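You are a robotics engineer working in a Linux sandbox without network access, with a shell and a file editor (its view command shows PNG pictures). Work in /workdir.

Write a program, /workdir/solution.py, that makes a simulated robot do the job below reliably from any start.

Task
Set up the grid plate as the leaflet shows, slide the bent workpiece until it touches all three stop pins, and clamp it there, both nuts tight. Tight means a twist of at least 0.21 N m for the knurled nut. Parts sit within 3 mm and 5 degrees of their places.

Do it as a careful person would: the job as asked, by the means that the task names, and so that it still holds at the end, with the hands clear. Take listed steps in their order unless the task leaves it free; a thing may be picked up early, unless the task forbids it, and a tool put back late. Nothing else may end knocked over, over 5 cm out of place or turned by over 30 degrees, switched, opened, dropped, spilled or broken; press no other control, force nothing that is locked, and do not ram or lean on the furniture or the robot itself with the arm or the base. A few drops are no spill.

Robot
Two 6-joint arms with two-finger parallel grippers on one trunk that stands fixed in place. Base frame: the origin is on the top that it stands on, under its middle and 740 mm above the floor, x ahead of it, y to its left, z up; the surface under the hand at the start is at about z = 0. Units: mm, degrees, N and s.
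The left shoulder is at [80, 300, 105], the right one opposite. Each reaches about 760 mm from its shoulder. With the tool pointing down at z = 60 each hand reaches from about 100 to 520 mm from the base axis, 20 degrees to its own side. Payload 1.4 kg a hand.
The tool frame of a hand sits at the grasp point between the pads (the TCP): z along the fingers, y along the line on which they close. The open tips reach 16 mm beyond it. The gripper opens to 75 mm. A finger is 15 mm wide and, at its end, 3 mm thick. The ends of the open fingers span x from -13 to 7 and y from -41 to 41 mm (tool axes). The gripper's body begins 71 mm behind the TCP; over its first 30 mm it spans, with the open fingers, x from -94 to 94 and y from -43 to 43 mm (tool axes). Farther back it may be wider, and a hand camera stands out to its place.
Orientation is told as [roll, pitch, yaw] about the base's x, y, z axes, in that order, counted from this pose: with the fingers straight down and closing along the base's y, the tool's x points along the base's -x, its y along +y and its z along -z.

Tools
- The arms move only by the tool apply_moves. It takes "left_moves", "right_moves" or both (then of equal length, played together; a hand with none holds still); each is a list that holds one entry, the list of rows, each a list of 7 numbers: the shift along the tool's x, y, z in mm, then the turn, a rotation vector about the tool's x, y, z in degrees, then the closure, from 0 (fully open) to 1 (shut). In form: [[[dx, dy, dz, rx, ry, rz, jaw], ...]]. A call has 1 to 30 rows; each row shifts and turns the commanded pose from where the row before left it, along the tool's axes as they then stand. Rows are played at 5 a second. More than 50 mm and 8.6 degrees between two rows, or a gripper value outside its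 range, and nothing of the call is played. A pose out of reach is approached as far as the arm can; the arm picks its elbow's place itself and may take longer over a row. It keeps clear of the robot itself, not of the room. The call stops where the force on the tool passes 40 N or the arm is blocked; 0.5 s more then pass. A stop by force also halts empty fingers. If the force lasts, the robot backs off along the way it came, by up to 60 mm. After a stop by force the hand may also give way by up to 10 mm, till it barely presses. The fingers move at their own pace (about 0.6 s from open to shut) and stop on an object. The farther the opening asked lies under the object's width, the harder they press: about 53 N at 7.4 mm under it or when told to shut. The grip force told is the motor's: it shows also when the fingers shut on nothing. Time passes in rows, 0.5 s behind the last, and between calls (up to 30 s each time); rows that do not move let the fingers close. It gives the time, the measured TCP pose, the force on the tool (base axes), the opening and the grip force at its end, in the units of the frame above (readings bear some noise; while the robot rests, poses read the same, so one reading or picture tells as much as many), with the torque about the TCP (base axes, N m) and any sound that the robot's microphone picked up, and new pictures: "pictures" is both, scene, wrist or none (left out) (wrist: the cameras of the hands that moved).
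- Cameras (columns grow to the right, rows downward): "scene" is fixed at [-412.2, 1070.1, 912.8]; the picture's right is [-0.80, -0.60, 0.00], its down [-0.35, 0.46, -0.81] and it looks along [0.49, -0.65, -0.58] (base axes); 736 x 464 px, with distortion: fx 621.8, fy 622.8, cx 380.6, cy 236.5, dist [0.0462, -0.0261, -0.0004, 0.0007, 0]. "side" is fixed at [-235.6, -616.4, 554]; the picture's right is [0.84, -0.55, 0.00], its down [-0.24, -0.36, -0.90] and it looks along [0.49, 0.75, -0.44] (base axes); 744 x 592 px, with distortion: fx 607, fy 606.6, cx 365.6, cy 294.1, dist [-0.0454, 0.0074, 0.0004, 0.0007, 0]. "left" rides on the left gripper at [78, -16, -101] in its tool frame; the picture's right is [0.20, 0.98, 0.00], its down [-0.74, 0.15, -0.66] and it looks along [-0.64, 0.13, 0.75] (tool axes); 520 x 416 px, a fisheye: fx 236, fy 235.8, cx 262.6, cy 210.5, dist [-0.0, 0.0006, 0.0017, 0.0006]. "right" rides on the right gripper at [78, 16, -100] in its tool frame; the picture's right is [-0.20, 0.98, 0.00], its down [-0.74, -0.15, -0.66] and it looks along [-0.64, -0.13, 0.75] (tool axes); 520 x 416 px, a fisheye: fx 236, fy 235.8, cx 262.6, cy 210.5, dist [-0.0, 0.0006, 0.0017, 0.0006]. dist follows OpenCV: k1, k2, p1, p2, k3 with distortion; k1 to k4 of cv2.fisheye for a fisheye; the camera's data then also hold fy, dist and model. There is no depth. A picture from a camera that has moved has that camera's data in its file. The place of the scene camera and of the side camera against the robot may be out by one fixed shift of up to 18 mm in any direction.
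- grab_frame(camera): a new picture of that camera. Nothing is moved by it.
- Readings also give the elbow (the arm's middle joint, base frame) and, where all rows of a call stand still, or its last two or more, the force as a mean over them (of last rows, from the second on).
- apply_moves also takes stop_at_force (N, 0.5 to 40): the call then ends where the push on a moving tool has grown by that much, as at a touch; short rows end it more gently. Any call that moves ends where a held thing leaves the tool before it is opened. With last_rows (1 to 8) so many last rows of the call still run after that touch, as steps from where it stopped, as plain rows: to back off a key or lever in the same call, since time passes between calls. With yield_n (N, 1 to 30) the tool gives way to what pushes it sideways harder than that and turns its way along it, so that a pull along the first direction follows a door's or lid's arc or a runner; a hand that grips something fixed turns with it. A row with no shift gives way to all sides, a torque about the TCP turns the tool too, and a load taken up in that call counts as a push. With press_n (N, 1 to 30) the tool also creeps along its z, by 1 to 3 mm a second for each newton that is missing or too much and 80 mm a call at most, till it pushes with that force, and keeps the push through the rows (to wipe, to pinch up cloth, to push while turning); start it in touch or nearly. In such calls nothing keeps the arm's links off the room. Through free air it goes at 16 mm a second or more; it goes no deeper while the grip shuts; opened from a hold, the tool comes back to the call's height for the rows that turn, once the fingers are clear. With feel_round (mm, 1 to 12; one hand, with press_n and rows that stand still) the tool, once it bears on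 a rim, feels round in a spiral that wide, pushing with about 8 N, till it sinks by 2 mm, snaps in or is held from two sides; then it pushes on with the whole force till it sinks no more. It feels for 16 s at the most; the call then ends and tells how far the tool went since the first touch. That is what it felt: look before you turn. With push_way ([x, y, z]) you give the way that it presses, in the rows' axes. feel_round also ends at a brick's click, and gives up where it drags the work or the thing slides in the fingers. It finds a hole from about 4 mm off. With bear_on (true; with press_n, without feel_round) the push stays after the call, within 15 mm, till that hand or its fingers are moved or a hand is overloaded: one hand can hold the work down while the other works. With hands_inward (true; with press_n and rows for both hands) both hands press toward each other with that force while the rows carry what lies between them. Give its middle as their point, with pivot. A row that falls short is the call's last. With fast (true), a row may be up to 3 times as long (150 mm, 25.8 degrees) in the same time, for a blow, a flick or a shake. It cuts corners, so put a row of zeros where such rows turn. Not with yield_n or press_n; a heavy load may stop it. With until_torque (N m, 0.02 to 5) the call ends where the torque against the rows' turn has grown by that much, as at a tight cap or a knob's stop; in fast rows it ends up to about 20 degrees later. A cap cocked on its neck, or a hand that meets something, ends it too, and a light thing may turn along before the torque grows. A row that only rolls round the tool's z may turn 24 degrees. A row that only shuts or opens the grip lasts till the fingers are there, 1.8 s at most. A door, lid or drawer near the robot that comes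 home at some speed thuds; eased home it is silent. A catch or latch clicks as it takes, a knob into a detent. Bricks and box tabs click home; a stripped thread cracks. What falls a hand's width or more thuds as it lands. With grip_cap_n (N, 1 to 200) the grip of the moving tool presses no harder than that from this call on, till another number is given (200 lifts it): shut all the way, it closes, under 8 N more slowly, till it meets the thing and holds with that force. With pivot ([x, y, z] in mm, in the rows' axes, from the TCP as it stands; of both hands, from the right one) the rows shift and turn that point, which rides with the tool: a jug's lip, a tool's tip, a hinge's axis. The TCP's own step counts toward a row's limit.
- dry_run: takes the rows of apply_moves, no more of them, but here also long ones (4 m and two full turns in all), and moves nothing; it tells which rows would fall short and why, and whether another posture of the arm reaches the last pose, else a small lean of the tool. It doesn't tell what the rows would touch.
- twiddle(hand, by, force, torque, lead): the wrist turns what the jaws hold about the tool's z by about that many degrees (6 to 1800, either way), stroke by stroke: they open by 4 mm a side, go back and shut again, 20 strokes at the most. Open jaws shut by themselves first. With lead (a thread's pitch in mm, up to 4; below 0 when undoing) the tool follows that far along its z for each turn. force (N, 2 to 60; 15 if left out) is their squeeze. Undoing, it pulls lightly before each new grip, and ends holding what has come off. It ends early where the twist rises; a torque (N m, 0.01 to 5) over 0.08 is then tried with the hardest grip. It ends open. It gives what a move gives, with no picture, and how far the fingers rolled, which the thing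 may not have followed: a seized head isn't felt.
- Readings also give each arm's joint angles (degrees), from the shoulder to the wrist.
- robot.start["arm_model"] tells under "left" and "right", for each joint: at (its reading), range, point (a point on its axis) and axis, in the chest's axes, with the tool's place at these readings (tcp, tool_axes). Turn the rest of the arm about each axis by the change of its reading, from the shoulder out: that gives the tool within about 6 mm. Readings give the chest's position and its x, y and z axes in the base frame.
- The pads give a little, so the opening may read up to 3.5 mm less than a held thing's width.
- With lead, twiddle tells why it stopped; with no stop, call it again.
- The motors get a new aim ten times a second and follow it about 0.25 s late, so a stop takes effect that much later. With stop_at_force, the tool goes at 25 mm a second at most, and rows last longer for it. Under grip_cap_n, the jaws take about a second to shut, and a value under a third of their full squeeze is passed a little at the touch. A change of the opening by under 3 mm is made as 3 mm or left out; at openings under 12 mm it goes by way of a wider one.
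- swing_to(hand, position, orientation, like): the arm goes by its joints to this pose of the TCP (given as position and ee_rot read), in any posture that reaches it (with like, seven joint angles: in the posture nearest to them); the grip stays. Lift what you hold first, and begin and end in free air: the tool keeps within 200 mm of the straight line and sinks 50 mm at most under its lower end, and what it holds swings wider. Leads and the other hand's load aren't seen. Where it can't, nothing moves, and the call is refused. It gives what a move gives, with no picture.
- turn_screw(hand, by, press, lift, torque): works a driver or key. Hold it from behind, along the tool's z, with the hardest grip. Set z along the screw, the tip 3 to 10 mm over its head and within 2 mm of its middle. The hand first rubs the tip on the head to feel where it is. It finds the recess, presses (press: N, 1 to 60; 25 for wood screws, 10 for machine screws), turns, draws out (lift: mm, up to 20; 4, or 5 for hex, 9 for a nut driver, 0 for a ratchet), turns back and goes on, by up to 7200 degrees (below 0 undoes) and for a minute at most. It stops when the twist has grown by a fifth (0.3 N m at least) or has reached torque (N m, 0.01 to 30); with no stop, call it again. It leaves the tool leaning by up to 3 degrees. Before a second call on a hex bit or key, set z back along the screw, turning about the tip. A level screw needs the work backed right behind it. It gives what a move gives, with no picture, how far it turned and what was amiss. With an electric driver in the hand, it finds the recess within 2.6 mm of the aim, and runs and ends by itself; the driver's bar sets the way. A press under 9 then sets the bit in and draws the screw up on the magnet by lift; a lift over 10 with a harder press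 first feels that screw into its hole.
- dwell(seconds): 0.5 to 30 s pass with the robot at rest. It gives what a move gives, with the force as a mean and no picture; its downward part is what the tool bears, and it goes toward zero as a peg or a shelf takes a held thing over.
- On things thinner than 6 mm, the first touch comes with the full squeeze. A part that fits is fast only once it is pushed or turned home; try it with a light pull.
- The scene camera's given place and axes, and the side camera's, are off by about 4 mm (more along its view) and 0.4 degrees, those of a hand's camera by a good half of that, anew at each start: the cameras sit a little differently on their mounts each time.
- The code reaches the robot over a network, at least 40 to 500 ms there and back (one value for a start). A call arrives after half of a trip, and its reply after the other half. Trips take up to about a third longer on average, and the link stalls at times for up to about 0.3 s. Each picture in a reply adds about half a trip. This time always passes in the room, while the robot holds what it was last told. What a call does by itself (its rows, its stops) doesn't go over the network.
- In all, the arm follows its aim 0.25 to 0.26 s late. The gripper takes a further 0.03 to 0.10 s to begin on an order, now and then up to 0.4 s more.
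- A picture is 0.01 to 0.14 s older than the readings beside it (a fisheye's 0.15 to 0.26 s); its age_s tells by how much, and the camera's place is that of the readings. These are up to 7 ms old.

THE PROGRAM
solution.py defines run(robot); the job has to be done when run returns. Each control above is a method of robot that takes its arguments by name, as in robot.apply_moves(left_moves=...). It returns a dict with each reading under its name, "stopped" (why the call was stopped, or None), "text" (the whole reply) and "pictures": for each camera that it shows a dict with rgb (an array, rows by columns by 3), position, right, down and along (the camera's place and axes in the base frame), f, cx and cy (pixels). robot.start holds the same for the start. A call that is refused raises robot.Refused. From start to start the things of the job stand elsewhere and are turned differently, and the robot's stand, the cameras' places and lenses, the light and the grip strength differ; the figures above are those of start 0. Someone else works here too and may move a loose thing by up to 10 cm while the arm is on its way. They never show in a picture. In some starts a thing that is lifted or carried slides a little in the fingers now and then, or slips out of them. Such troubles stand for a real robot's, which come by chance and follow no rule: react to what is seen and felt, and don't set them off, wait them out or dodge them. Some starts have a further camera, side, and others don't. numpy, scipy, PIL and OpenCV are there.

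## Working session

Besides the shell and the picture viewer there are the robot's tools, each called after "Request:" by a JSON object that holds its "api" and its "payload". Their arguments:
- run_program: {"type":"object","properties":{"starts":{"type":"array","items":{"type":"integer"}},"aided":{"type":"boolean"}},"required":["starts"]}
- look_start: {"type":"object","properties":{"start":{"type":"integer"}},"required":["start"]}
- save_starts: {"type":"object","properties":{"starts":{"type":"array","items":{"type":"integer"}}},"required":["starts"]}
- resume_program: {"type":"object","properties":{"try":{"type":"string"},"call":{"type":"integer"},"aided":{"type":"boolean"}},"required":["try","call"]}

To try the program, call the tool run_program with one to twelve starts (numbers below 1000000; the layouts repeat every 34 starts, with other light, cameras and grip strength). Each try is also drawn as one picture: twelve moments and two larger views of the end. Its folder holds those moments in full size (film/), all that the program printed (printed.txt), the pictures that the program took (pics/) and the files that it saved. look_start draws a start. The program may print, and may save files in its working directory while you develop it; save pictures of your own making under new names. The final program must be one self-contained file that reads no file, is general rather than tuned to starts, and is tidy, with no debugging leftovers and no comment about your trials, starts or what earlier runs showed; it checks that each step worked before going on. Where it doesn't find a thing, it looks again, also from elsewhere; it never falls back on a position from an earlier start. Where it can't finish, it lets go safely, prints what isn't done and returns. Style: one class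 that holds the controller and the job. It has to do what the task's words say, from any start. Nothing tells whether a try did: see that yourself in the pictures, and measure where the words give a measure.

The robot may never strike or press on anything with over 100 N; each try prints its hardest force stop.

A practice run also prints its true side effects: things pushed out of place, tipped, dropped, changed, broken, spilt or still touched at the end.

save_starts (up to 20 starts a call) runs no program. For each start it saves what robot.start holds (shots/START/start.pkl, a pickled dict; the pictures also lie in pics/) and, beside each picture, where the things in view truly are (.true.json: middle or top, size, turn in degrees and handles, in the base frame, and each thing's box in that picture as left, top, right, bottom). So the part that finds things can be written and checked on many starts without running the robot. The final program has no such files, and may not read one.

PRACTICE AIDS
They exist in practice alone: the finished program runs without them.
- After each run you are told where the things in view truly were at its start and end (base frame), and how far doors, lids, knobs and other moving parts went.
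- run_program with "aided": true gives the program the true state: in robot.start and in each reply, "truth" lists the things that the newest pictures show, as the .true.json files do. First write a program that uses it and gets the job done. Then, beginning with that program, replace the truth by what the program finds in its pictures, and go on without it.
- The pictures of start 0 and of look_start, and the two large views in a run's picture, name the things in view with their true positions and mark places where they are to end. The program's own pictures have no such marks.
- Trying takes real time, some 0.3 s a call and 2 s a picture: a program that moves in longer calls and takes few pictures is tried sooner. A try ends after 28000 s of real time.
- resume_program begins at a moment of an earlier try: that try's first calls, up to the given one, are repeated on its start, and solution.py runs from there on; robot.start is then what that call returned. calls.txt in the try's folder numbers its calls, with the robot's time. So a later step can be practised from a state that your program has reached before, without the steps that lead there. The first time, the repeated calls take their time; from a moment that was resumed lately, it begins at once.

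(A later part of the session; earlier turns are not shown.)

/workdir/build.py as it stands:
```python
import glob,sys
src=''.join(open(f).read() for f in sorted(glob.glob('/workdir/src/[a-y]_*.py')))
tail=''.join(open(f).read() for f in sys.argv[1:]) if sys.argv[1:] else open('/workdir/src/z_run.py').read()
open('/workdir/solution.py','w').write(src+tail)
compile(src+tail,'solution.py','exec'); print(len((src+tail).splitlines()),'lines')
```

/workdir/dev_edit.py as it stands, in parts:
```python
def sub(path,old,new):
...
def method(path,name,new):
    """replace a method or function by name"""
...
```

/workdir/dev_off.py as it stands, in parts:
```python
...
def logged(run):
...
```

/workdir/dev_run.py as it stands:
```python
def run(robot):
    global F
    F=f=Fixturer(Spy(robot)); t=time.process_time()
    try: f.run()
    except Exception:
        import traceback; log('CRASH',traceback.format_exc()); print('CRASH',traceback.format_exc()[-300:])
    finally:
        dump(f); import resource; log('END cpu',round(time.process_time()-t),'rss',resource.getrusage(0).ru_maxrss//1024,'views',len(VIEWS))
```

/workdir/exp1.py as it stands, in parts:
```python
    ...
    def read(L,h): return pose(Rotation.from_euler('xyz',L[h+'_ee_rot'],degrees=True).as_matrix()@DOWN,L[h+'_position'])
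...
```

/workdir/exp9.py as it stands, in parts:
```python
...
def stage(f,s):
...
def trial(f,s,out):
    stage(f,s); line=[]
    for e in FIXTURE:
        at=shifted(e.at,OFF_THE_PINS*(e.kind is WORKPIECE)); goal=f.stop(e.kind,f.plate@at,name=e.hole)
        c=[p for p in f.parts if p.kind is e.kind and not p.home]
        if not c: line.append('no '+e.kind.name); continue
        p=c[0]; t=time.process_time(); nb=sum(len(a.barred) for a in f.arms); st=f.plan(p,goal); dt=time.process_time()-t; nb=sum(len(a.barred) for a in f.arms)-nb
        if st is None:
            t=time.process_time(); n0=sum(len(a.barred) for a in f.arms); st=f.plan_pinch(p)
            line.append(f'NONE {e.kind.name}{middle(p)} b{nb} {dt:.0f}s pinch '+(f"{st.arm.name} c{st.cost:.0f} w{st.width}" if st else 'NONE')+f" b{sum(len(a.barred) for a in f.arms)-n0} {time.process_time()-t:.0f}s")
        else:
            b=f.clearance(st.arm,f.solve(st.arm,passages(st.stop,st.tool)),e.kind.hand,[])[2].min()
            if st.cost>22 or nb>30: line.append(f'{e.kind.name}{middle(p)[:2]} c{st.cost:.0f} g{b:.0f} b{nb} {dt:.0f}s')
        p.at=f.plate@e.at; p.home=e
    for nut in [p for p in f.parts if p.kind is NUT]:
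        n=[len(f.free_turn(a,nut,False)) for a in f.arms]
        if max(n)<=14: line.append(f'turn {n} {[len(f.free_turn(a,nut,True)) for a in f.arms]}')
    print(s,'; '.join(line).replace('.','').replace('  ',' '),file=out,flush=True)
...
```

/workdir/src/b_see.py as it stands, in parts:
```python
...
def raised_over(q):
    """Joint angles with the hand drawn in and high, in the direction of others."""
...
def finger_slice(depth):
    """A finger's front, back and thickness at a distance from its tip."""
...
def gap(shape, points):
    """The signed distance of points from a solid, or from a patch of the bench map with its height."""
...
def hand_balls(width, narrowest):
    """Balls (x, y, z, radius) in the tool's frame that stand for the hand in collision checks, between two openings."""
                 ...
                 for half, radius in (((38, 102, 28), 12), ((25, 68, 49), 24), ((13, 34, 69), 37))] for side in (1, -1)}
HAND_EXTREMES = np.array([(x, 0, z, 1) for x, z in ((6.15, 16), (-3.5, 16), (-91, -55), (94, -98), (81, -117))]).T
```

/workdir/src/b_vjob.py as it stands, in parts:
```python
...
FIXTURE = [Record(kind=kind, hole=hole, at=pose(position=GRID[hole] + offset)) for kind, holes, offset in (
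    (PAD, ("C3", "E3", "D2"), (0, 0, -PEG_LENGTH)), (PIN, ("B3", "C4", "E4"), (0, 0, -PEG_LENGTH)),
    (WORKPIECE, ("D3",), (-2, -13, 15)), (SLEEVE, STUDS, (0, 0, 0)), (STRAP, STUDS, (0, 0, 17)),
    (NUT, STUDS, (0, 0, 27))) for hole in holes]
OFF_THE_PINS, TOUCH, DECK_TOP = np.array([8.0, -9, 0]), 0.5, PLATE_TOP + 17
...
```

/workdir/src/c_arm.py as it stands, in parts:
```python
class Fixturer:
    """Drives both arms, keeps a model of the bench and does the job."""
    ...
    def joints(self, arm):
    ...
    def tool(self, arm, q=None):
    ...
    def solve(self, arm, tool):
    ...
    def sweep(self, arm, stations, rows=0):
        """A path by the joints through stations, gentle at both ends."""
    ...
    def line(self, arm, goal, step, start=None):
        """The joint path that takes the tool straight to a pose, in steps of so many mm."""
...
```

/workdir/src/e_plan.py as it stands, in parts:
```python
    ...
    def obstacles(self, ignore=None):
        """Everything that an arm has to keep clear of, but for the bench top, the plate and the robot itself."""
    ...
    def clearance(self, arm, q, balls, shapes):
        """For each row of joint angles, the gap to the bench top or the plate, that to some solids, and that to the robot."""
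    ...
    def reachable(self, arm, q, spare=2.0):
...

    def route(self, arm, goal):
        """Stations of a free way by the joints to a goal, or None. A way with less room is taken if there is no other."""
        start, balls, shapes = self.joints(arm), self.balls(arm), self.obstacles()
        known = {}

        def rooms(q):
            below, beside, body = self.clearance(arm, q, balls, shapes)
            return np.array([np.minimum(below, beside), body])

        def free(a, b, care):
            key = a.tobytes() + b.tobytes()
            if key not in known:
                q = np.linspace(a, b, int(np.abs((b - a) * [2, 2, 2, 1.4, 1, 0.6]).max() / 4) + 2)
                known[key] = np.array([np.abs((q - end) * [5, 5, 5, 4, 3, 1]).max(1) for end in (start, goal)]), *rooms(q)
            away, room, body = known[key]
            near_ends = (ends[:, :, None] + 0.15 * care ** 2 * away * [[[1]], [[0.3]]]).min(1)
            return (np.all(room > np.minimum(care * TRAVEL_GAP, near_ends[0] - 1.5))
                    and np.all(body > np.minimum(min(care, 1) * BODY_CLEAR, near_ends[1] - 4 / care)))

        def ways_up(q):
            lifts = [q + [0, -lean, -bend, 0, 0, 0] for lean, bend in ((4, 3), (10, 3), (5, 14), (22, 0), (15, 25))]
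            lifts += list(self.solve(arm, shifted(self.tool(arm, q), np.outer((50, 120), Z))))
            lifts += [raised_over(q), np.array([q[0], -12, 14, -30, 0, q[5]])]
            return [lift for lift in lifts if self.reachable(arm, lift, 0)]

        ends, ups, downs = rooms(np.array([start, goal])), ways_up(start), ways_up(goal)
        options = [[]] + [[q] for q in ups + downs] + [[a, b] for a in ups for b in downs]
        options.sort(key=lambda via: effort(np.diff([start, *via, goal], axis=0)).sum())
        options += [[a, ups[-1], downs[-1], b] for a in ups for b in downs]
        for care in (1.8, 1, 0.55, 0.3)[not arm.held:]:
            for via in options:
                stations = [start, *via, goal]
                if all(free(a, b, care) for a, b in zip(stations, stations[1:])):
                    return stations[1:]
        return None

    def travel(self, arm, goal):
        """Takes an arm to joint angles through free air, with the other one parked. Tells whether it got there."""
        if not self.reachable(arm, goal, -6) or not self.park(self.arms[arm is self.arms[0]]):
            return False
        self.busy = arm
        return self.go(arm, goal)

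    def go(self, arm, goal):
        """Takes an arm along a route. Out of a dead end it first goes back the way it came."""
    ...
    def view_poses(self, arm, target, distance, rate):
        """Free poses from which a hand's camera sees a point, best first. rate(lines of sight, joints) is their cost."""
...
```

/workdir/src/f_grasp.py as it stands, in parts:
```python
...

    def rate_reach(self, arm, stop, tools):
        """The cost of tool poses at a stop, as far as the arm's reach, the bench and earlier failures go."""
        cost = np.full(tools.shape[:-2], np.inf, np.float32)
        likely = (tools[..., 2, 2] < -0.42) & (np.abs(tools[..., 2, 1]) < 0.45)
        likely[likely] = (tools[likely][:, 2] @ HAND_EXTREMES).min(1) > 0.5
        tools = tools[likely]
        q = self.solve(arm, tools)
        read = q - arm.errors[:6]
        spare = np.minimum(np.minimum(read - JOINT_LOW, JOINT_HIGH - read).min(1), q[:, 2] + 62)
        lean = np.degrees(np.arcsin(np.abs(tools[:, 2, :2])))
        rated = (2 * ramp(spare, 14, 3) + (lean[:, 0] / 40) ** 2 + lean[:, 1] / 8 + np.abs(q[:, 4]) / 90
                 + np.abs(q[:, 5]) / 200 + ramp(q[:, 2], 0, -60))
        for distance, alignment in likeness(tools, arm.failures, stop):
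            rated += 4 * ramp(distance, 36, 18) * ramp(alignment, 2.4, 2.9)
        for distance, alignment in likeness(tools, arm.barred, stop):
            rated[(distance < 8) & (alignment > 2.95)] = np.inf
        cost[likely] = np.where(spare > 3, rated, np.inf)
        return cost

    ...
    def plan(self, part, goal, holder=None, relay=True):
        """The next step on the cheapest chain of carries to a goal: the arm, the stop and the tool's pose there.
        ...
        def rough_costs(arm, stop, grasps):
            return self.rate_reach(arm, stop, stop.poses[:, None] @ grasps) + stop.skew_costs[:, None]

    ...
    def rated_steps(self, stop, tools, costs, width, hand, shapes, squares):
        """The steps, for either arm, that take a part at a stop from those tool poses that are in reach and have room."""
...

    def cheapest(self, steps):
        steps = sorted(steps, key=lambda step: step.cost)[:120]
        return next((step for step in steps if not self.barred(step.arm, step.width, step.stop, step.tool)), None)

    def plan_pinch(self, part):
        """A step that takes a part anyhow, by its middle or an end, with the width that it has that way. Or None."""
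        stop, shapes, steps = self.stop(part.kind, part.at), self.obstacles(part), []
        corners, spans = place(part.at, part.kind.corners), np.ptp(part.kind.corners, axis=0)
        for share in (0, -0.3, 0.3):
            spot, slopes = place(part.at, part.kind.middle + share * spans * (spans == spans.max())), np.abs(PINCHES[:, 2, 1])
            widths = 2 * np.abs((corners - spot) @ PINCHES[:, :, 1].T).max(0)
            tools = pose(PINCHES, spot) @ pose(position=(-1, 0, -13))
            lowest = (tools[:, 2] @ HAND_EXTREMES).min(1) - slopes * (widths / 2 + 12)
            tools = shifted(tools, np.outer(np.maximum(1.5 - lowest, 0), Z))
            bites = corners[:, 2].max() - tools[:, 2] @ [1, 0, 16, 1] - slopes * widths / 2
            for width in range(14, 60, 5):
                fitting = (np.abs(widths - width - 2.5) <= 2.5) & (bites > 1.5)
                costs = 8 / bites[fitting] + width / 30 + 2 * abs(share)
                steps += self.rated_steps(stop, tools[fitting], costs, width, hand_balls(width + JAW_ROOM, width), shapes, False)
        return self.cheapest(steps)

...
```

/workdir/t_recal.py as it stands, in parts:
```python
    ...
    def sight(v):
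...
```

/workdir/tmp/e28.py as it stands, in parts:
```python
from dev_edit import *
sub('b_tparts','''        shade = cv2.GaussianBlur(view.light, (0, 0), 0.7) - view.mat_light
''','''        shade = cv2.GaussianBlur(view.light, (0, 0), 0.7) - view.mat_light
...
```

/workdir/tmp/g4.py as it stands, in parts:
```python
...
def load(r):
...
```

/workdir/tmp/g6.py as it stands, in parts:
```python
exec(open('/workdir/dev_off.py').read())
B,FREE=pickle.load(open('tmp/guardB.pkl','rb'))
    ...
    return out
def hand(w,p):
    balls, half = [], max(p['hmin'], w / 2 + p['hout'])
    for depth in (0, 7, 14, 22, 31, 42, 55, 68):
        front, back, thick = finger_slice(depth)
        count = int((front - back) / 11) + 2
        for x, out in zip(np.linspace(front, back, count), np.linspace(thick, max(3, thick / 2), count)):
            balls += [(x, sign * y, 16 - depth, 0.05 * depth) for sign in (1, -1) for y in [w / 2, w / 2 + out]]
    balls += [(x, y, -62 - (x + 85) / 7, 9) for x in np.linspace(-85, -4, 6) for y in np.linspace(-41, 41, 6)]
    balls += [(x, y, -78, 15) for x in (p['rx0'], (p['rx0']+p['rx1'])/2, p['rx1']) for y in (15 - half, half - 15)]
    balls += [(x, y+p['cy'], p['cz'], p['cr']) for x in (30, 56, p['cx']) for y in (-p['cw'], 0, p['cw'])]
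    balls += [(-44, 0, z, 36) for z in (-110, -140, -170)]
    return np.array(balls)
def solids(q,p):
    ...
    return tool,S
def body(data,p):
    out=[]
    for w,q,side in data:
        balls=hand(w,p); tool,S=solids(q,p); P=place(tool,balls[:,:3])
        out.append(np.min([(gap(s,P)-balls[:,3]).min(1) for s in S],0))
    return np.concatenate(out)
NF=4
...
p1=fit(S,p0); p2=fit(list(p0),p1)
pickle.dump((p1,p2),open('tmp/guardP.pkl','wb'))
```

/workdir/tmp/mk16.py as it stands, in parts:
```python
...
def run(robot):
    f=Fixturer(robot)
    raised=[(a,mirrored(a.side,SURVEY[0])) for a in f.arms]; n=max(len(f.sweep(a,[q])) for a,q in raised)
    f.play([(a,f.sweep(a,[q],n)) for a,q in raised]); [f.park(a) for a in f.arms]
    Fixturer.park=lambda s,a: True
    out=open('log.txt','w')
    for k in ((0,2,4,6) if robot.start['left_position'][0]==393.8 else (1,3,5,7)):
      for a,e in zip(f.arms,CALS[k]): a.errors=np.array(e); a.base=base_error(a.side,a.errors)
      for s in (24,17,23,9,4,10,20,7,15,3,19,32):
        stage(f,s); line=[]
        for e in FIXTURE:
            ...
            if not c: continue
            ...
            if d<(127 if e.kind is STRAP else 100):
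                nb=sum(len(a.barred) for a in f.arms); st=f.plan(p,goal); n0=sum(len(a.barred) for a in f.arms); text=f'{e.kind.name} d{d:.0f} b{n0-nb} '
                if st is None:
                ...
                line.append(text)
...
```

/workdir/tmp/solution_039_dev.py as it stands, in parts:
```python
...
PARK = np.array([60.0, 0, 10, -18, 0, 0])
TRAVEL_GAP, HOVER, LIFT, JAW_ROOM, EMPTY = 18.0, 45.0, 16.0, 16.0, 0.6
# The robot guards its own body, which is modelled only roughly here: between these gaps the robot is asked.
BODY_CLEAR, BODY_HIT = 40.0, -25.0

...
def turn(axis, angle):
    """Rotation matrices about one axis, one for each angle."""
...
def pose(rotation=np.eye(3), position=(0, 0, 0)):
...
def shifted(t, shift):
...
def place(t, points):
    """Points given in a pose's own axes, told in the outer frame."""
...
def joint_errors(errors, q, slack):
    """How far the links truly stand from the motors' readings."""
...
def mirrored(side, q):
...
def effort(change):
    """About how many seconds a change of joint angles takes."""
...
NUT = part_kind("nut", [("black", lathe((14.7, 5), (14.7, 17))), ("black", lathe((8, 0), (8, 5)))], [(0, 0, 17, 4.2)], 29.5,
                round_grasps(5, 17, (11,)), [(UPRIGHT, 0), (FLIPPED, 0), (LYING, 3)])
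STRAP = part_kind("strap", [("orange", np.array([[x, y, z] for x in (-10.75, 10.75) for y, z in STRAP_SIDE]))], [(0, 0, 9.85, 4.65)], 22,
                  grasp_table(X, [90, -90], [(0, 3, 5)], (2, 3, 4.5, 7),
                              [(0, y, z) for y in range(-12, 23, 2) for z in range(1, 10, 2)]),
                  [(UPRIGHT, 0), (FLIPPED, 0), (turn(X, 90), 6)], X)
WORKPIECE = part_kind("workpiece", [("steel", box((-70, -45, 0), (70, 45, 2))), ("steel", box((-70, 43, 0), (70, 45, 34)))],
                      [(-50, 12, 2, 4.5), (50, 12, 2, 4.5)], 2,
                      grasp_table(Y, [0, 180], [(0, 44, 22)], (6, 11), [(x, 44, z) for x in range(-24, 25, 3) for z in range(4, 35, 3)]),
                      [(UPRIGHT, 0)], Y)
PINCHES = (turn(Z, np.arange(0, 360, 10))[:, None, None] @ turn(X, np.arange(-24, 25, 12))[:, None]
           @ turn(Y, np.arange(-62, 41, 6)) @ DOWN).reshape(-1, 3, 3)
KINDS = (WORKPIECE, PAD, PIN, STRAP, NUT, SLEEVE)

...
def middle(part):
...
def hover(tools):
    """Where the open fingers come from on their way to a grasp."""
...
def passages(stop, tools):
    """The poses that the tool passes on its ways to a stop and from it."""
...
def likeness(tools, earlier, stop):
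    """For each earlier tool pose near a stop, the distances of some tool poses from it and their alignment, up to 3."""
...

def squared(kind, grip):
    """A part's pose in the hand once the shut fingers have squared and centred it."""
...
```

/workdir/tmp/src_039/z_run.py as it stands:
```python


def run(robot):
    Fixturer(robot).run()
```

```bash
cd /workdir && cp -r src tmp/src_045 && cat > tmp/e31.py <<'E'
from dev_edit import *
method('e_plan','route','''
    def route(self, arm, goal):
        """Stations of a free way by the joints to a goal, or None. A way with less room is taken if there is no other."""
        start, balls, shapes = self.joints(arm), self.balls(arm), self.obstacles()
        known = {}

        def rooms(q):
            below, beside, body = self.clearance(arm, q, balls, shapes)
            return np.array([np.minimum(below, beside), body])

        def free(a, b, care, shyness):
            key = a.tobytes() + b.tobytes()
            if key not in known:
                q = np.linspace(a, b, int(np.abs((b - a) * [2, 2, 2, 1.4, 1, 0.6]).max() / 4) + 2)
                known[key] = np.array([np.abs((q - end) * [5, 5, 5, 4, 3, 1]).max(1) for end in (start, goal)]), *rooms(q)
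            away, room, body = known[key]
            near_ends = (ends[:, :, None] + away * [[[0.15 * care ** 2]], [[shyness]]]).min(1)
            return (np.all(room > np.minimum(care * TRAVEL_GAP, near_ends[0] - 1.5))
                    and np.all(body > np.minimum(min(care, 1) * BODY_CLEAR, near_ends[1] - 4 / care)))

        def ways_up(q):
            lifts = [q + [0, -lean, -bend, 0, 0, 0] for lean, bend in ((4, 3), (10, 3), (5, 14), (22, 0), (15, 25))]
            lifts += list(self.solve(arm, shifted(self.tool(arm, q), np.outer((50, 120), Z))))
            lifts += [raised_over(q), np.array([q[0], -12, 14, -30, 0, q[5]])]
            return [lift for lift in lifts if self.reachable(arm, lift, 0)]

        def ways(a, b):
            ups, downs = ways_up(a), ways_up(b)
            short = [[]] + [[q] for q in ups + downs] + [[up, down] for up in ups for down in downs]
            short.sort(key=lambda via: effort(np.diff([a, *via, b], axis=0)).sum())
            return short + [[up, ups[-1], downs[-1], down] for up in ups for down in downs]

        def stand_off(q, body):
            around = self.solve(arm, shifted(self.tool(arm, q), STAND_OFFS))
            around = around[self.reachable(arm, around, 0) & (body < BODY_CLEAR)]
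            return [around[(rooms(around).T + [25, 0]).min(1).argmax()]] if len(around) else []

        ends = rooms(np.array([start, goal]))
        first, last = stand_off(start, ends[1, 0]), stand_off(goal, ends[1, 1])
        wide = [first + via + last for via in ways([start, *first][-1], [goal, *last][-1])] if first or last else []
        plain = ways(start, goal)
        for care in (1.8, 1, 0.55, 0.3)[not arm.held:]:
            for options, shyness in ((wide, 0.25 * min(care, 1)), (plain, 0.045 * care ** 2)):
                for stations in ([start, *via, goal] for via in options):
                    if all(free(a, b, care, shyness) for a, b in zip(stations, stations[1:])):
                        return stations[1:]
        return None
''')
sub('b_see','''HAND_EXTREMES =''','''STAND_OFFS = np.array([70 * way + up * Z for way in turn(Z, np.arange(0, 360, 30))[:, :, 0] for up in (15, 50)])
HAND_EXTREMES =''')
sub('b_tparts','''KINDS = (WORKPIECE''','''KINDS = (WORKPIECE''')
sub('b_tparts','''def squared(kind, grip):''','''def pinches(part, share):
    """Tool poses that have a spot along a part between their tips, how wide the part is there, and how deep they bite."""
    kind, corners = part.kind, place(part.at, part.kind.corners)
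    spans, slopes = np.ptp(kind.corners, axis=0), np.abs(PINCHES[:, 2, 1])
    tools = pose(PINCHES, place(part.at, kind.middle + share * spans * (spans == spans.max()))) @ pose(position=(-1, 0, -13))
    few = corners[::1 + len(corners) // 24]
    inside = np.unique(np.linspace(few[:, None], few, 12).reshape(-1, 3).round(), axis=0)[::1 + len(few) // 6]
    widths = np.zeros(len(tools))
    for _ in range(2):
        lowest = (tools[:, 2] @ HAND_EXTREMES).min(1) - slopes * (widths / 2 + 12)
        tools = shifted(tools, np.outer(np.maximum(1.5 - lowest, 0), Z))
        x, y, z = np.moveaxis(place(np.linalg.inv(tools), inside), -1, 0)
        front, back, _ = finger_slice(16 - z)
        between = np.ma.array(y, mask=(z > 19) | (x > front + 3) | (x < back - 4))
        low, high = between.min(1).filled(0), between.max(1).filled(0)
        tools, widths = shifted(tools, PINCHES[:, :, 1] * (low + high)[:, None] / 2), high - low
    return tools, widths, corners[:, 2].max() - tools[:, 2] @ [1, 0, 16, 1] - slopes * widths / 2


def squared(kind, grip):''')
method('f_grasp','plan_pinch','''
    def plan_pinch(self, part):
        """A step that takes a part anyhow, by its middle or an end, with the width that it has that way. Or None."""
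        stop, shapes, steps = self.stop(part.kind, part.at), self.obstacles(part), []
        for share in (0, -0.2, 0.2, -0.35, 0.35):
            tools, widths, bites = pinches(part, share)
            for width in range(14, 60, 5):
                fitting = (np.abs(widths - width - 2.5) <= 2.5) & (bites > 1.5)
                costs = 8 / bites[fitting] + width / 30 + 2 * abs(share)
                steps += self.rated_steps(stop, tools[fitting], costs, width, hand_balls(width + JAW_ROOM, width), shapes, False)
        return self.cheapest(steps)
''')
E
PYTHONPATH=. python tmp/e31.py; cat > tmp/t_guard.py <<'E'
exec(open('/workdir/dev_off.py').read())
_g=open('tmp/g6.py').read(); exec(_g[_g.index('def hand('):_g.index('def body(')]); NF=4
P2=pickle.load(open('tmp/guardP.pkl','rb'))[1]
def guard(arm,q,w):
    """fitted guard model: gap in reading space for true joints q"""
    q=mirrored(arm.side,np.atleast_2d(q)); q=q-joint_errors(arm.errors,mirrored(arm.side,q)-arm.errors[:6],0)*[arm.side,1,1,1,arm.side,arm.side]
    balls=hand(w,P2); tool,S=solids(q,P2); P=place(tool,balls[:,:3]); return np.min([(gap(s,P)-balls[:,3]).min(1) for s in S],0)
E
cat > tmp/t_pinch.py <<'E'
exec(open('/workdir/tmp/t_guard.py').read())
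exec(open('exp9_data.py').read()+open('exp9.py').read().split('def trial')[0]); np.set_printoptions(precision=1)
for run in sys.argv[1:]:
    f,L,get=logged(run); stage(f,24); p=[p for p in f.parts if p.kind is STRAP and middle(p)[0]<150][0]
    p.at=shifted(p.at,[-2.5,0,0])
    f.parts=[q for q in f.parts if q.kind in(NUT,STRAP)]
    S=[]; f.cheapest=lambda steps: S.extend(sorted(steps,key=lambda s:s.cost)); t=time.time(); f.plan_pinch(p); print(run,len(S),f'{time.time()-t:.1f}s')
    G=[guard(s.arm,f.solve(s.arm,passages(s.stop,s.tool)),s.width+JAW_ROOM) for s in S]
    print(' margin>0,3,6:',[sum(g.min()>m for g in G) for m in (0,3,6)]); n=0
    for k,(s,g) in enumerate(zip(S,G)):
        if g.min()>0 and n<5: n+=1; l=np.linalg.inv(p.at)@s.tool; print(' ',k,f'c{s.cost:.1f} w{s.width}',g,'tip',place(l,np.array([1,0,16.])),'y',l[:3,1],f.solve(s.arm,s.tool).round())
E
python tmp/t_pinch.py 045_start330 041_start296 041_start228
```

```text
045_start330 337 5.4s
 margin>0,3,6: [np.int64(19), np.int64(8), np.int64(5)]
  2 c8.1 w34 [11.1  6.6  0.5  2.3] tip [ 2.2 -0.3  3.1] y [0.7 0.7 0. ] [-54.   6.  44. -27.  -2.   3.]
  7 c8.4 w39 [15.2 10.4  6.   6.2] tip [3.4 3.3 3.5] y [0.6 0.8 0. ] [-48.  12.  41. -24.  -4.   6.]
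  12 c8.4 w34 [13.7  8.1  2.4  2.6] tip [2.5 0.4 3.5] y [0.7 0.7 0. ] [-53.  13.  40. -24.  -3.   2.]
  18 c8.5 w54 [10.8  5.6  0.8  1.4] tip [5.  9.9 3.5] y [0.4 0.9 0. ] [-41.  11.  43. -25.  -6.   9.]
  27 c8.7 w34 [16.5  9.7  2.9  3.1] tip [1.8 0.1 3.9] y [0.7 0.7 0. ] [-53.  19.  37. -21.  -3.   2.]
041_start296 339 5.4s
 margin>0,3,6: [np.int64(20), np.int64(11), np.int64(6)]
  2 c8.1 w34 [10.7  6.4  0.3  2.1] tip [ 2.2 -0.3  3.1] y [0.7 0.7 0. ] [-54.   6.  44. -27.  -2.   3.]
  7 c8.4 w39 [15.  10.3  6.1  6.3] tip [3.4 3.3 3.5] y [0.6 0.8 0. ] [-47.  12.  42. -25.  -4.   6.]
  13 c8.4 w34 [13.5  8.   2.5  2.6] tip [2.5 0.4 3.5] y [0.7 0.7 0. ] [-53.  13.  41. -24.  -2.   2.]
  20 c8.5 w54 [10.8  5.6  0.9  1.5] tip [5.  9.9 3.5] y [0.4 0.9 0. ] [-40.  11.  43. -25.  -6.   9.]
  27 c8.7 w34 [16.5  9.8  3.2  3.2] tip [1.8 0.1 3.9] y [0.7 0.7 0. ] [-53.  19.  37. -21.  -3.   2.]
041_start228 339 5.1s
 margin>0,3,6: [np.int64(16), np.int64(7), np.int64(4)]
  7 c8.4 w39 [14.7  9.8  5.2  5.5] tip [3.4 3.3 3.5] y [0.6 0.8 0. ] [-48.  12.  41. -24.  -4.   6.]
  12 c8.4 w34 [13.1  7.4  1.7  1.9] tip [2.5 0.4 3.5] y [0.7 0.7 0. ] [-53.  12.  40. -24.  -3.   3.]
  27 c8.7 w34 [15.8  9.   2.2  2.4] tip [1.8 0.1 3.9] y [0.7 0.7 0. ] [-53.  19.  37. -21.  -3.   2.]
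  28 c8.7 w39 [19.4 12.6  5.8  6. ] tip [3.2 3.4 3.9] y [0.6 0.8 0. ] [-47.  18.  38. -21.  -5.   5.]
  36 c8.8 w49 [11.6  6.1  0.5  0.6] tip [1.9 9.9 3.5] y [0.6 0.8 0. ] [-47.  10.  42. -24.  -4.   5.]
```

```bash
cd /workdir && cat > tmp/e32.py <<'E'
from dev_edit import *
method('f_grasp','barred','''
    def barred(self, arm, width, stop, tool, margin=GUARD_MARGIN):
        """Whether the robot's guard would keep an arm from a pose near its body, or from within a margin of it."""
        ways = [passages(stop, shifted(tool, margin * way)) for way in (X, Y, -X, -Y)]
        q, opening = self.solve(arm, np.concatenate(ways)), width + JAW_ROOM
        body = self.clearance(arm, q, hand_balls(opening, opening), [])[2]
        if body.min() > BODY_CLEAR or self.permitted(arm, q, opening).all():
            return False
        arm.barred.append(tool)
        return True
''')
method('f_grasp','cheapest','''
    def cheapest(self, steps):
        steps = sorted(steps, key=lambda step: step.cost)[:100]
        return next((step for margin in (GUARD_MARGIN, 0) for step in steps
                     if not self.barred(step.arm, step.width, step.stop, step.tool, margin)), None)
''')
sub('a_geo','BODY_CLEAR, BODY_HIT = 40.0, -25.0','BODY_CLEAR, BODY_HIT, GUARD_MARGIN = 40.0, -22.0, 2.5')
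sub('f_grasp','''    def rate_reach(self, arm, stop, tools):
        """The cost of tool poses at a stop, as far as the arm's reach, the bench and earlier failures go."""''','''    def rate_reach(self, arm, stop, tools, barred=()):
        """The cost of tool poses at a stop, as far as the arm's reach, the bench, earlier failures and barred poses go."""''')
sub('f_grasp','likeness(tools, arm.barred, stop)','likeness(tools, barred, stop)')
sub('f_grasp','self.rate_reach(arm, stop, stop.poses[:, None] @ grasps) +','self.rate_reach(arm, stop, stop.poses[:, None] @ grasps, arm.barred) +')
E
PYTHONPATH=. python tmp/e32.py; cat > tmp/t_route2.py <<'E'
exec(open('/workdir/tmp/t_guard.py').read())
exec(open('exp9_data.py').read()+open('exp9.py').read().split('def trial')[0]); np.set_printoptions(precision=1)
import textwrap
_s=open('tmp/src_045/e_plan.py').read(); exec(textwrap.dedent(_s[_s.index('    def route('):_s.index('    def travel(')]).replace('def route','def old_route'))
f,L,get=logged('045_start326'); asks=[0]
def permitted(s,arm,q,opening): asks[0]+=1; return guard(arm,q,opening)>0
Fixturer.permitted=permitted
rng=np.random.default_rng(0)
for s in map(int,sys.argv[1:]):
    stage(f,s); line=[]
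    for e in FIXTURE:
        at=shifted(e.at,OFF_THE_PINS*(e.kind is WORKPIECE)); goal=f.stop(e.kind,f.plate@at,name=e.hole)
        c=[p for p in f.parts if p.kind is e.kind and not p.home]
        if not c: continue
        p=c[0]; d=min(np.linalg.norm(middle(p)[:2]-[60,y]) for y in (300,-300))
        if d<127 or np.linalg.norm(middle(p)[:2])<110:
            asks[0]=0; st=f.plan(p,goal); text=f'{e.kind.name} d{d:.0f} '
            if st is None: st=f.plan_pinch(p); text+='pinch '
            if st is None: line.append(text+'NONE'); continue
            arm=st.arm; text+=f'c{st.cost:.0f} a{asks[0]}'; hv=f.solve(arm,hover(st.tool)); w=st.width+JAW_ROOM
            def setq(q): arm.q=q-joint_errors(arm.errors,q,0); arm.slack=0
            setq(mirrored(arm.side,PARK)); arm.width=75; arm.jaw=0
            views=[q for slant in (36,64) for _,q in zip(range(2),f.view_poses(arm,middle(p),160,lambda sight,q:((np.degrees(np.arccos(-sight[:, 2])) - slant) / 16) ** 2 + np.abs(q[:, 4]) / 40))]
            text+=' views'+str([round(guard(arm,q,75)[0]) for q in views])
            arm.width=w; arm.jaw=1-w/75
            for R in (old_route,Fixturer.route):
                G=[]; t=time.time()
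                for a,b in [(q,hv) for q in views[::2]+[mirrored(arm.side,PARK)]]+[(hv,mirrored(arm.side,PARK))]:
                    setq(a); r=R(f,arm,b); G.append(None if r is None else round(guard(arm,f.sweep(arm,r),w).min()))
                text+=f' {G} {time.time()-t:.1f}s'
            setq(mirrored(arm.side,PARK)); line.append(text)
        p.at=f.plate@e.at; p.home=e
    print(s,'\n   '.join(line),flush=True)
E
python tmp/t_route2.py 20 24 9 4 7 > tmp/o1.txt & python tmp/t_route2.py 10 3 19 1 32 11 > tmp/o2.txt; wait; cat tmp/o1.txt tmp/o2.txt
```

```text
20 pad d93 c10 a9 views[28, 36, 47, 23] [12, 12, 12, 18] 0.3s [12, 12, 12, 22] 0.4s
   pad d82 pinch c6 a51 views[15, 35, 35, 24] [11, 3, 11, 13] 0.4s [11, 3, 11, 13] 2.7s
   sleeve d106 c12 a1 views[232, 230, 222, 211] [215, 209, 89, 88] 0.2s [215, 226, 89, 88] 0.2s
   nut d99 c13 a4 views[25, 33, 31, 39] [3, 3, 3, 6] 0.2s [3, 3, 3, 6] 0.2s
24 strap d93 pinch c9 a43 views[28, 31, 28, 31] [15, 15, 15, 20] 0.1s [15, 15, 15, 21] 0.4s
   nut d106 c11 a6 views[30, 31, 41, 38] [4, 4, 4, 7] 0.3s [4, 4, 4, 6] 0.6s
9 pad d74 c24 a1 views[] [90, 88] 0.1s [90, 88] 0.1s
4 pad d120 c8 a1 views[33, 42, 33, 50] [19, 19, 18, 18] 0.5s [19, 19, 19, 22] 0.2s
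   pin d77 pinch c5 a55 views[30, 23, 30, 23] [9, 9, 10, 12] 0.1s [9, 9, 10, 12] 2.5s
   strap d269 c14 a1 views[138, 142, 50, 74] [143, 53, 90, 89] 0.6s [114, 53, 90, 89] 0.5s
7 pad d232 c8 a1 views[15, 43, 24, 27] [34, 9, 79, 85] 0.3s [34, 9, 79, 80] 0.3s
   strap d119 c23 a17 views[32, 23, 23, 27] [12, 12, 12, 15] 2.5s [12, 12, 12, 15] 4.8s
10 pad d116 c7 a1 views[23, 33, 45, 49] [7, 11, 11, 12] 0.3s [11, 11, 11, 15] 0.4s
   pin d84 pinch c4 a51 views[46, 37, 46, 37] [8, 8, 8, 13] 0.1s [8, 8, 8, 15] 0.2s
3 strap d117 c23 a18 views[232, 204, 233, 239] [157, 157, 89, 88] 0.2s [157, 157, 89, 88] 0.4s
   nut d98 c18 a40 views[] [5, 9] 0.0s [5, 9] 1.2s
   nut d224 c10 a2 views[69, 20, 42, 18] [72, -2, 72, 72] 0.4s [70, 29, 70, 70] 0.3s
19 pad d114 c8 a1 views[28, 44, 43, 46] [11, 11, 10, 10] 0.3s [11, 11, 11, 13] 0.4s
   nut d91 c18 a23 views[28, 40, 30, 28] [13, 13, 13, 16] 0.1s [13, 13, 13, 20] 0.2s
1 pin d93 pinch c4 a52 views[34, 24, 25, 34] [7, 7, 7, 14] 0.4s [7, 7, 7, 15] 0.5s
   sleeve d222 c11 a2 views[165, 154, 106, 104] [99, 99, 90, 89] 0.2s [99, 99, 90, 89] 0.2s
   nut d199 c9 a2 views[36, 25, 25, 29] [42, 22, 50, 51] 0.4s [44, 38, 44, 44] 0.5s
   nut d103 c12 a14 views[59, 41, 40, 54] [5, 5, 5, 9] 0.1s [5, 5, 5, 8] 0.2s
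32 pin d94 pinch c4 a73 views[35, 36, 25, 35] [9, 9, 9, 13] 0.2s [9, 9, 9, 18] 0.2s
   sleeve d268 c11 a2 views[53, 87, 22, 17] [72, 25, 89, 89] 0.1s [74, 31, 89, 89] 0.2s
   nut d111 c12 a4 views[] [3, 3] 0.1s [4, 4] 0.1s
11 pad d232 c9 a1 views[148, 129, 154, 148] [149, 148, 88, 88] 0.4s [110, 115, 89, 88] 0.2s
   pin d126 c7 a1 views[197, 226, 239, 240] [165, 165, 90, 88] 0.2s [162, 163, 89, 88] 0.2s
```

```bash
cd /workdir && cat > tmp/t3.py <<'E'
exec(open('/workdir/tmp/t_guard.py').read())
f,L,get=logged('045_start326'); arm=f.arms[0]; print(arm.errors[:6])
for q in ([45.7,-3.,38.6,-9.5,-14.5,-18.],[56.5,-6.3,41.5,-9.8,-20.5,-30.2],[61.1,2.5,37.7,-7.5,-20.2,-20.4],[25.,-13.3,39.,-9.6,-2.5,-1.5],[40.9,-16.3,43.,-11.9,-4.2,18.7],[56.1,5.7,37.8,-7.2,-10.7,15.7]):
    q=np.array([q]); print([guard(arm,q,w) for w in (42,75)],[f.clearance(arm,q,hand_balls(w,w),[])[2] for w in (42,75)])
for n in (29,31,33): print(L[n]['q'], guard(arm,L[n]['q']+arm.errors[:6],75))
E
python tmp/t3.py; grep -E "#(150|194|204) " runs/045_start326/log.txt | cut -c1-420
```

```text
[ 0.39  0.18 -1.1  -0.14 -2.29 -1.11]
[array([-3.25]), array([-3.25])] [array([5.1]), array([5.1])]
[array([-11.19]), array([-11.19])] [array([-1.25]), array([-1.25])]
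[array([-2.7]), array([-2.7])] [array([8.01]), array([-0.13])]
[array([-1.35]), array([-1.35])] [array([2.83]), array([2.83])]
[array([6.07]), array([4.58])] [array([-5.28]), array([-5.28])]
[array([10.57]), array([4.57])] [array([8.14]), array([-3.1])]
[ 51.43  11.58  33.75  -5.62 -23.89 -59.33] [34.89]
[ 67.56   1.59  41.35  -7.72 -30.48 -66.41] [19.89]
[ 67.8    1.88  40.87  -7.22 -30.19 -66.53] [19.2]
278s #150 apply_moves | left hand out of reach, approached as far as the arm can: row 8 (row 8: the arm would meet the robot's body; short by 3.0 mm and 5.0 degrees) left joints allow a turn about the tool's z of: [80.0, 0.0]
303s #150 GO FAILED left [ 40.9 -16.3  43.  -11.9  -4.2  18.7] [ 45.7  -3.   38.6  -9.5 -14.5 -18. ]
303s #150 grasp False w 42.0 False
326s #194 apply_moves | left hand out of reach, approached as far as the arm can: row 7 (row 7: the arm would meet the robot's body; short by 3.0 mm and 7.0 degrees) left joints allow a turn about the tool's z of: [40.0, 0.0]
347s #194 GO FAILED left [ 41.1 -16.1  42.9 -12.   -4.2  18.5] [ 56.5  -6.3  41.5  -9.8 -20.5 -30.2]
347s #194 grasp False w 42.0 False
372s #204 apply_moves | left hand out of reach, approached as far as the arm can: row 10 (row 10: the arm would meet the robot's body; short by 2.0 mm and 4.0 degrees) left joints allow a turn about the tool's z of: [60.0, 0.0]
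380s #204 GO FAILED left [ 56.1   5.7  37.8  -7.2 -10.7  15.7] [ 61.1   2.5  37.7  -7.5 -20.2 -20.4]
380s #204 grasp False w 42.0 False
```

```bash
cd /workdir && cat > tmp/t4.py <<'E'
exec(open('/workdir/tmp/t_guard.py').read())
import textwrap
_s=open('tmp/src_045/e_plan.py').read(); exec(textwrap.dedent(_s[_s.index('    def route('):_s.index('    def travel(')]).replace('def route','def old_route'))
f,L,get=logged('045_start326'); arm=f.arms[0]; f.parts=[]; f.furniture=[]
def setq(q): arm.q=q-joint_errors(arm.errors,q,0); arm.slack=0
w=42; arm.width=w; arm.jaw=1-w/75
def both(a,b):
    G=[]
    for R in (old_route,Fixturer.route):
        setq(a); r=R(f,arm,b); G.append(-99 if r is None else round(guard(arm,f.sweep(arm,r),w).min()))
    return G
for n,b in ((29,[40.9,-16.3,43.,-11.9,-4.2,18.7]),(31,[41.1,-16.1,42.9,-12.,-4.2,18.5]),(33,[56.1,5.7,37.8,-7.2,-10.7,15.7])): print(both(L[n]['q']+arm.errors[:6],np.array(b)))
rng=np.random.default_rng(0)
def pick(lo,hi,j1):
    while 1:
        q=np.c_[j1+rng.normal(0,18,300),rng.uniform(-25,25,300),rng.uniform(25,55,300),rng.uniform(-40,-4,300),rng.normal(0,14,300),rng.uniform(-100,100,300)]
        g=guard(arm,q,w); c=f.clearance(arm,q,hand_balls(w,w),[]); z=f.tool(arm,q)[:,2,3]
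        ok=(g>lo)&(g<hi)&(c[0]>12)&(z<110)
        if ok.any(): return q[ok][0]
G=[]
for k in range(60):
    j1=rng.uniform(-10,70); a,b=pick(18,45,j1),pick(3,14,j1); G.append(both(a,b)+both(b,a))
G=np.array(G); print((G<0).sum(0),(G<-3).sum(0),G.min(0))
E
time python tmp/t4.py
```

```text
[-4, 6]
[-12, 6]
[-2, 11]
[5 0 6 0] [5 0 5 0] [-19   4 -19   6]
real	0m29.346s
user	0m21.887s
sys	0m1.261s
```

```bash
cd /workdir && python build.py dev_log.py dev_run.py && python lint.py | grep -v "unused local"; wc -l src/*.py solution.py
```

```text
2248 lines
2171 lines; longest 147
   189 src/a_geo.py
   255 src/b_see.py
   325 src/b_tparts.py
   135 src/b_umap.py
    11 src/b_vjob.py
   135 src/c_arm.py
   111 src/d_cal.py
   173 src/e_plan.py
   129 src/f_find.py
   167 src/f_grasp.py
   305 src/g_act.py
   232 src/h_job.py
     4 src/z_run.py
  2248 solution.py
  4419 total
```

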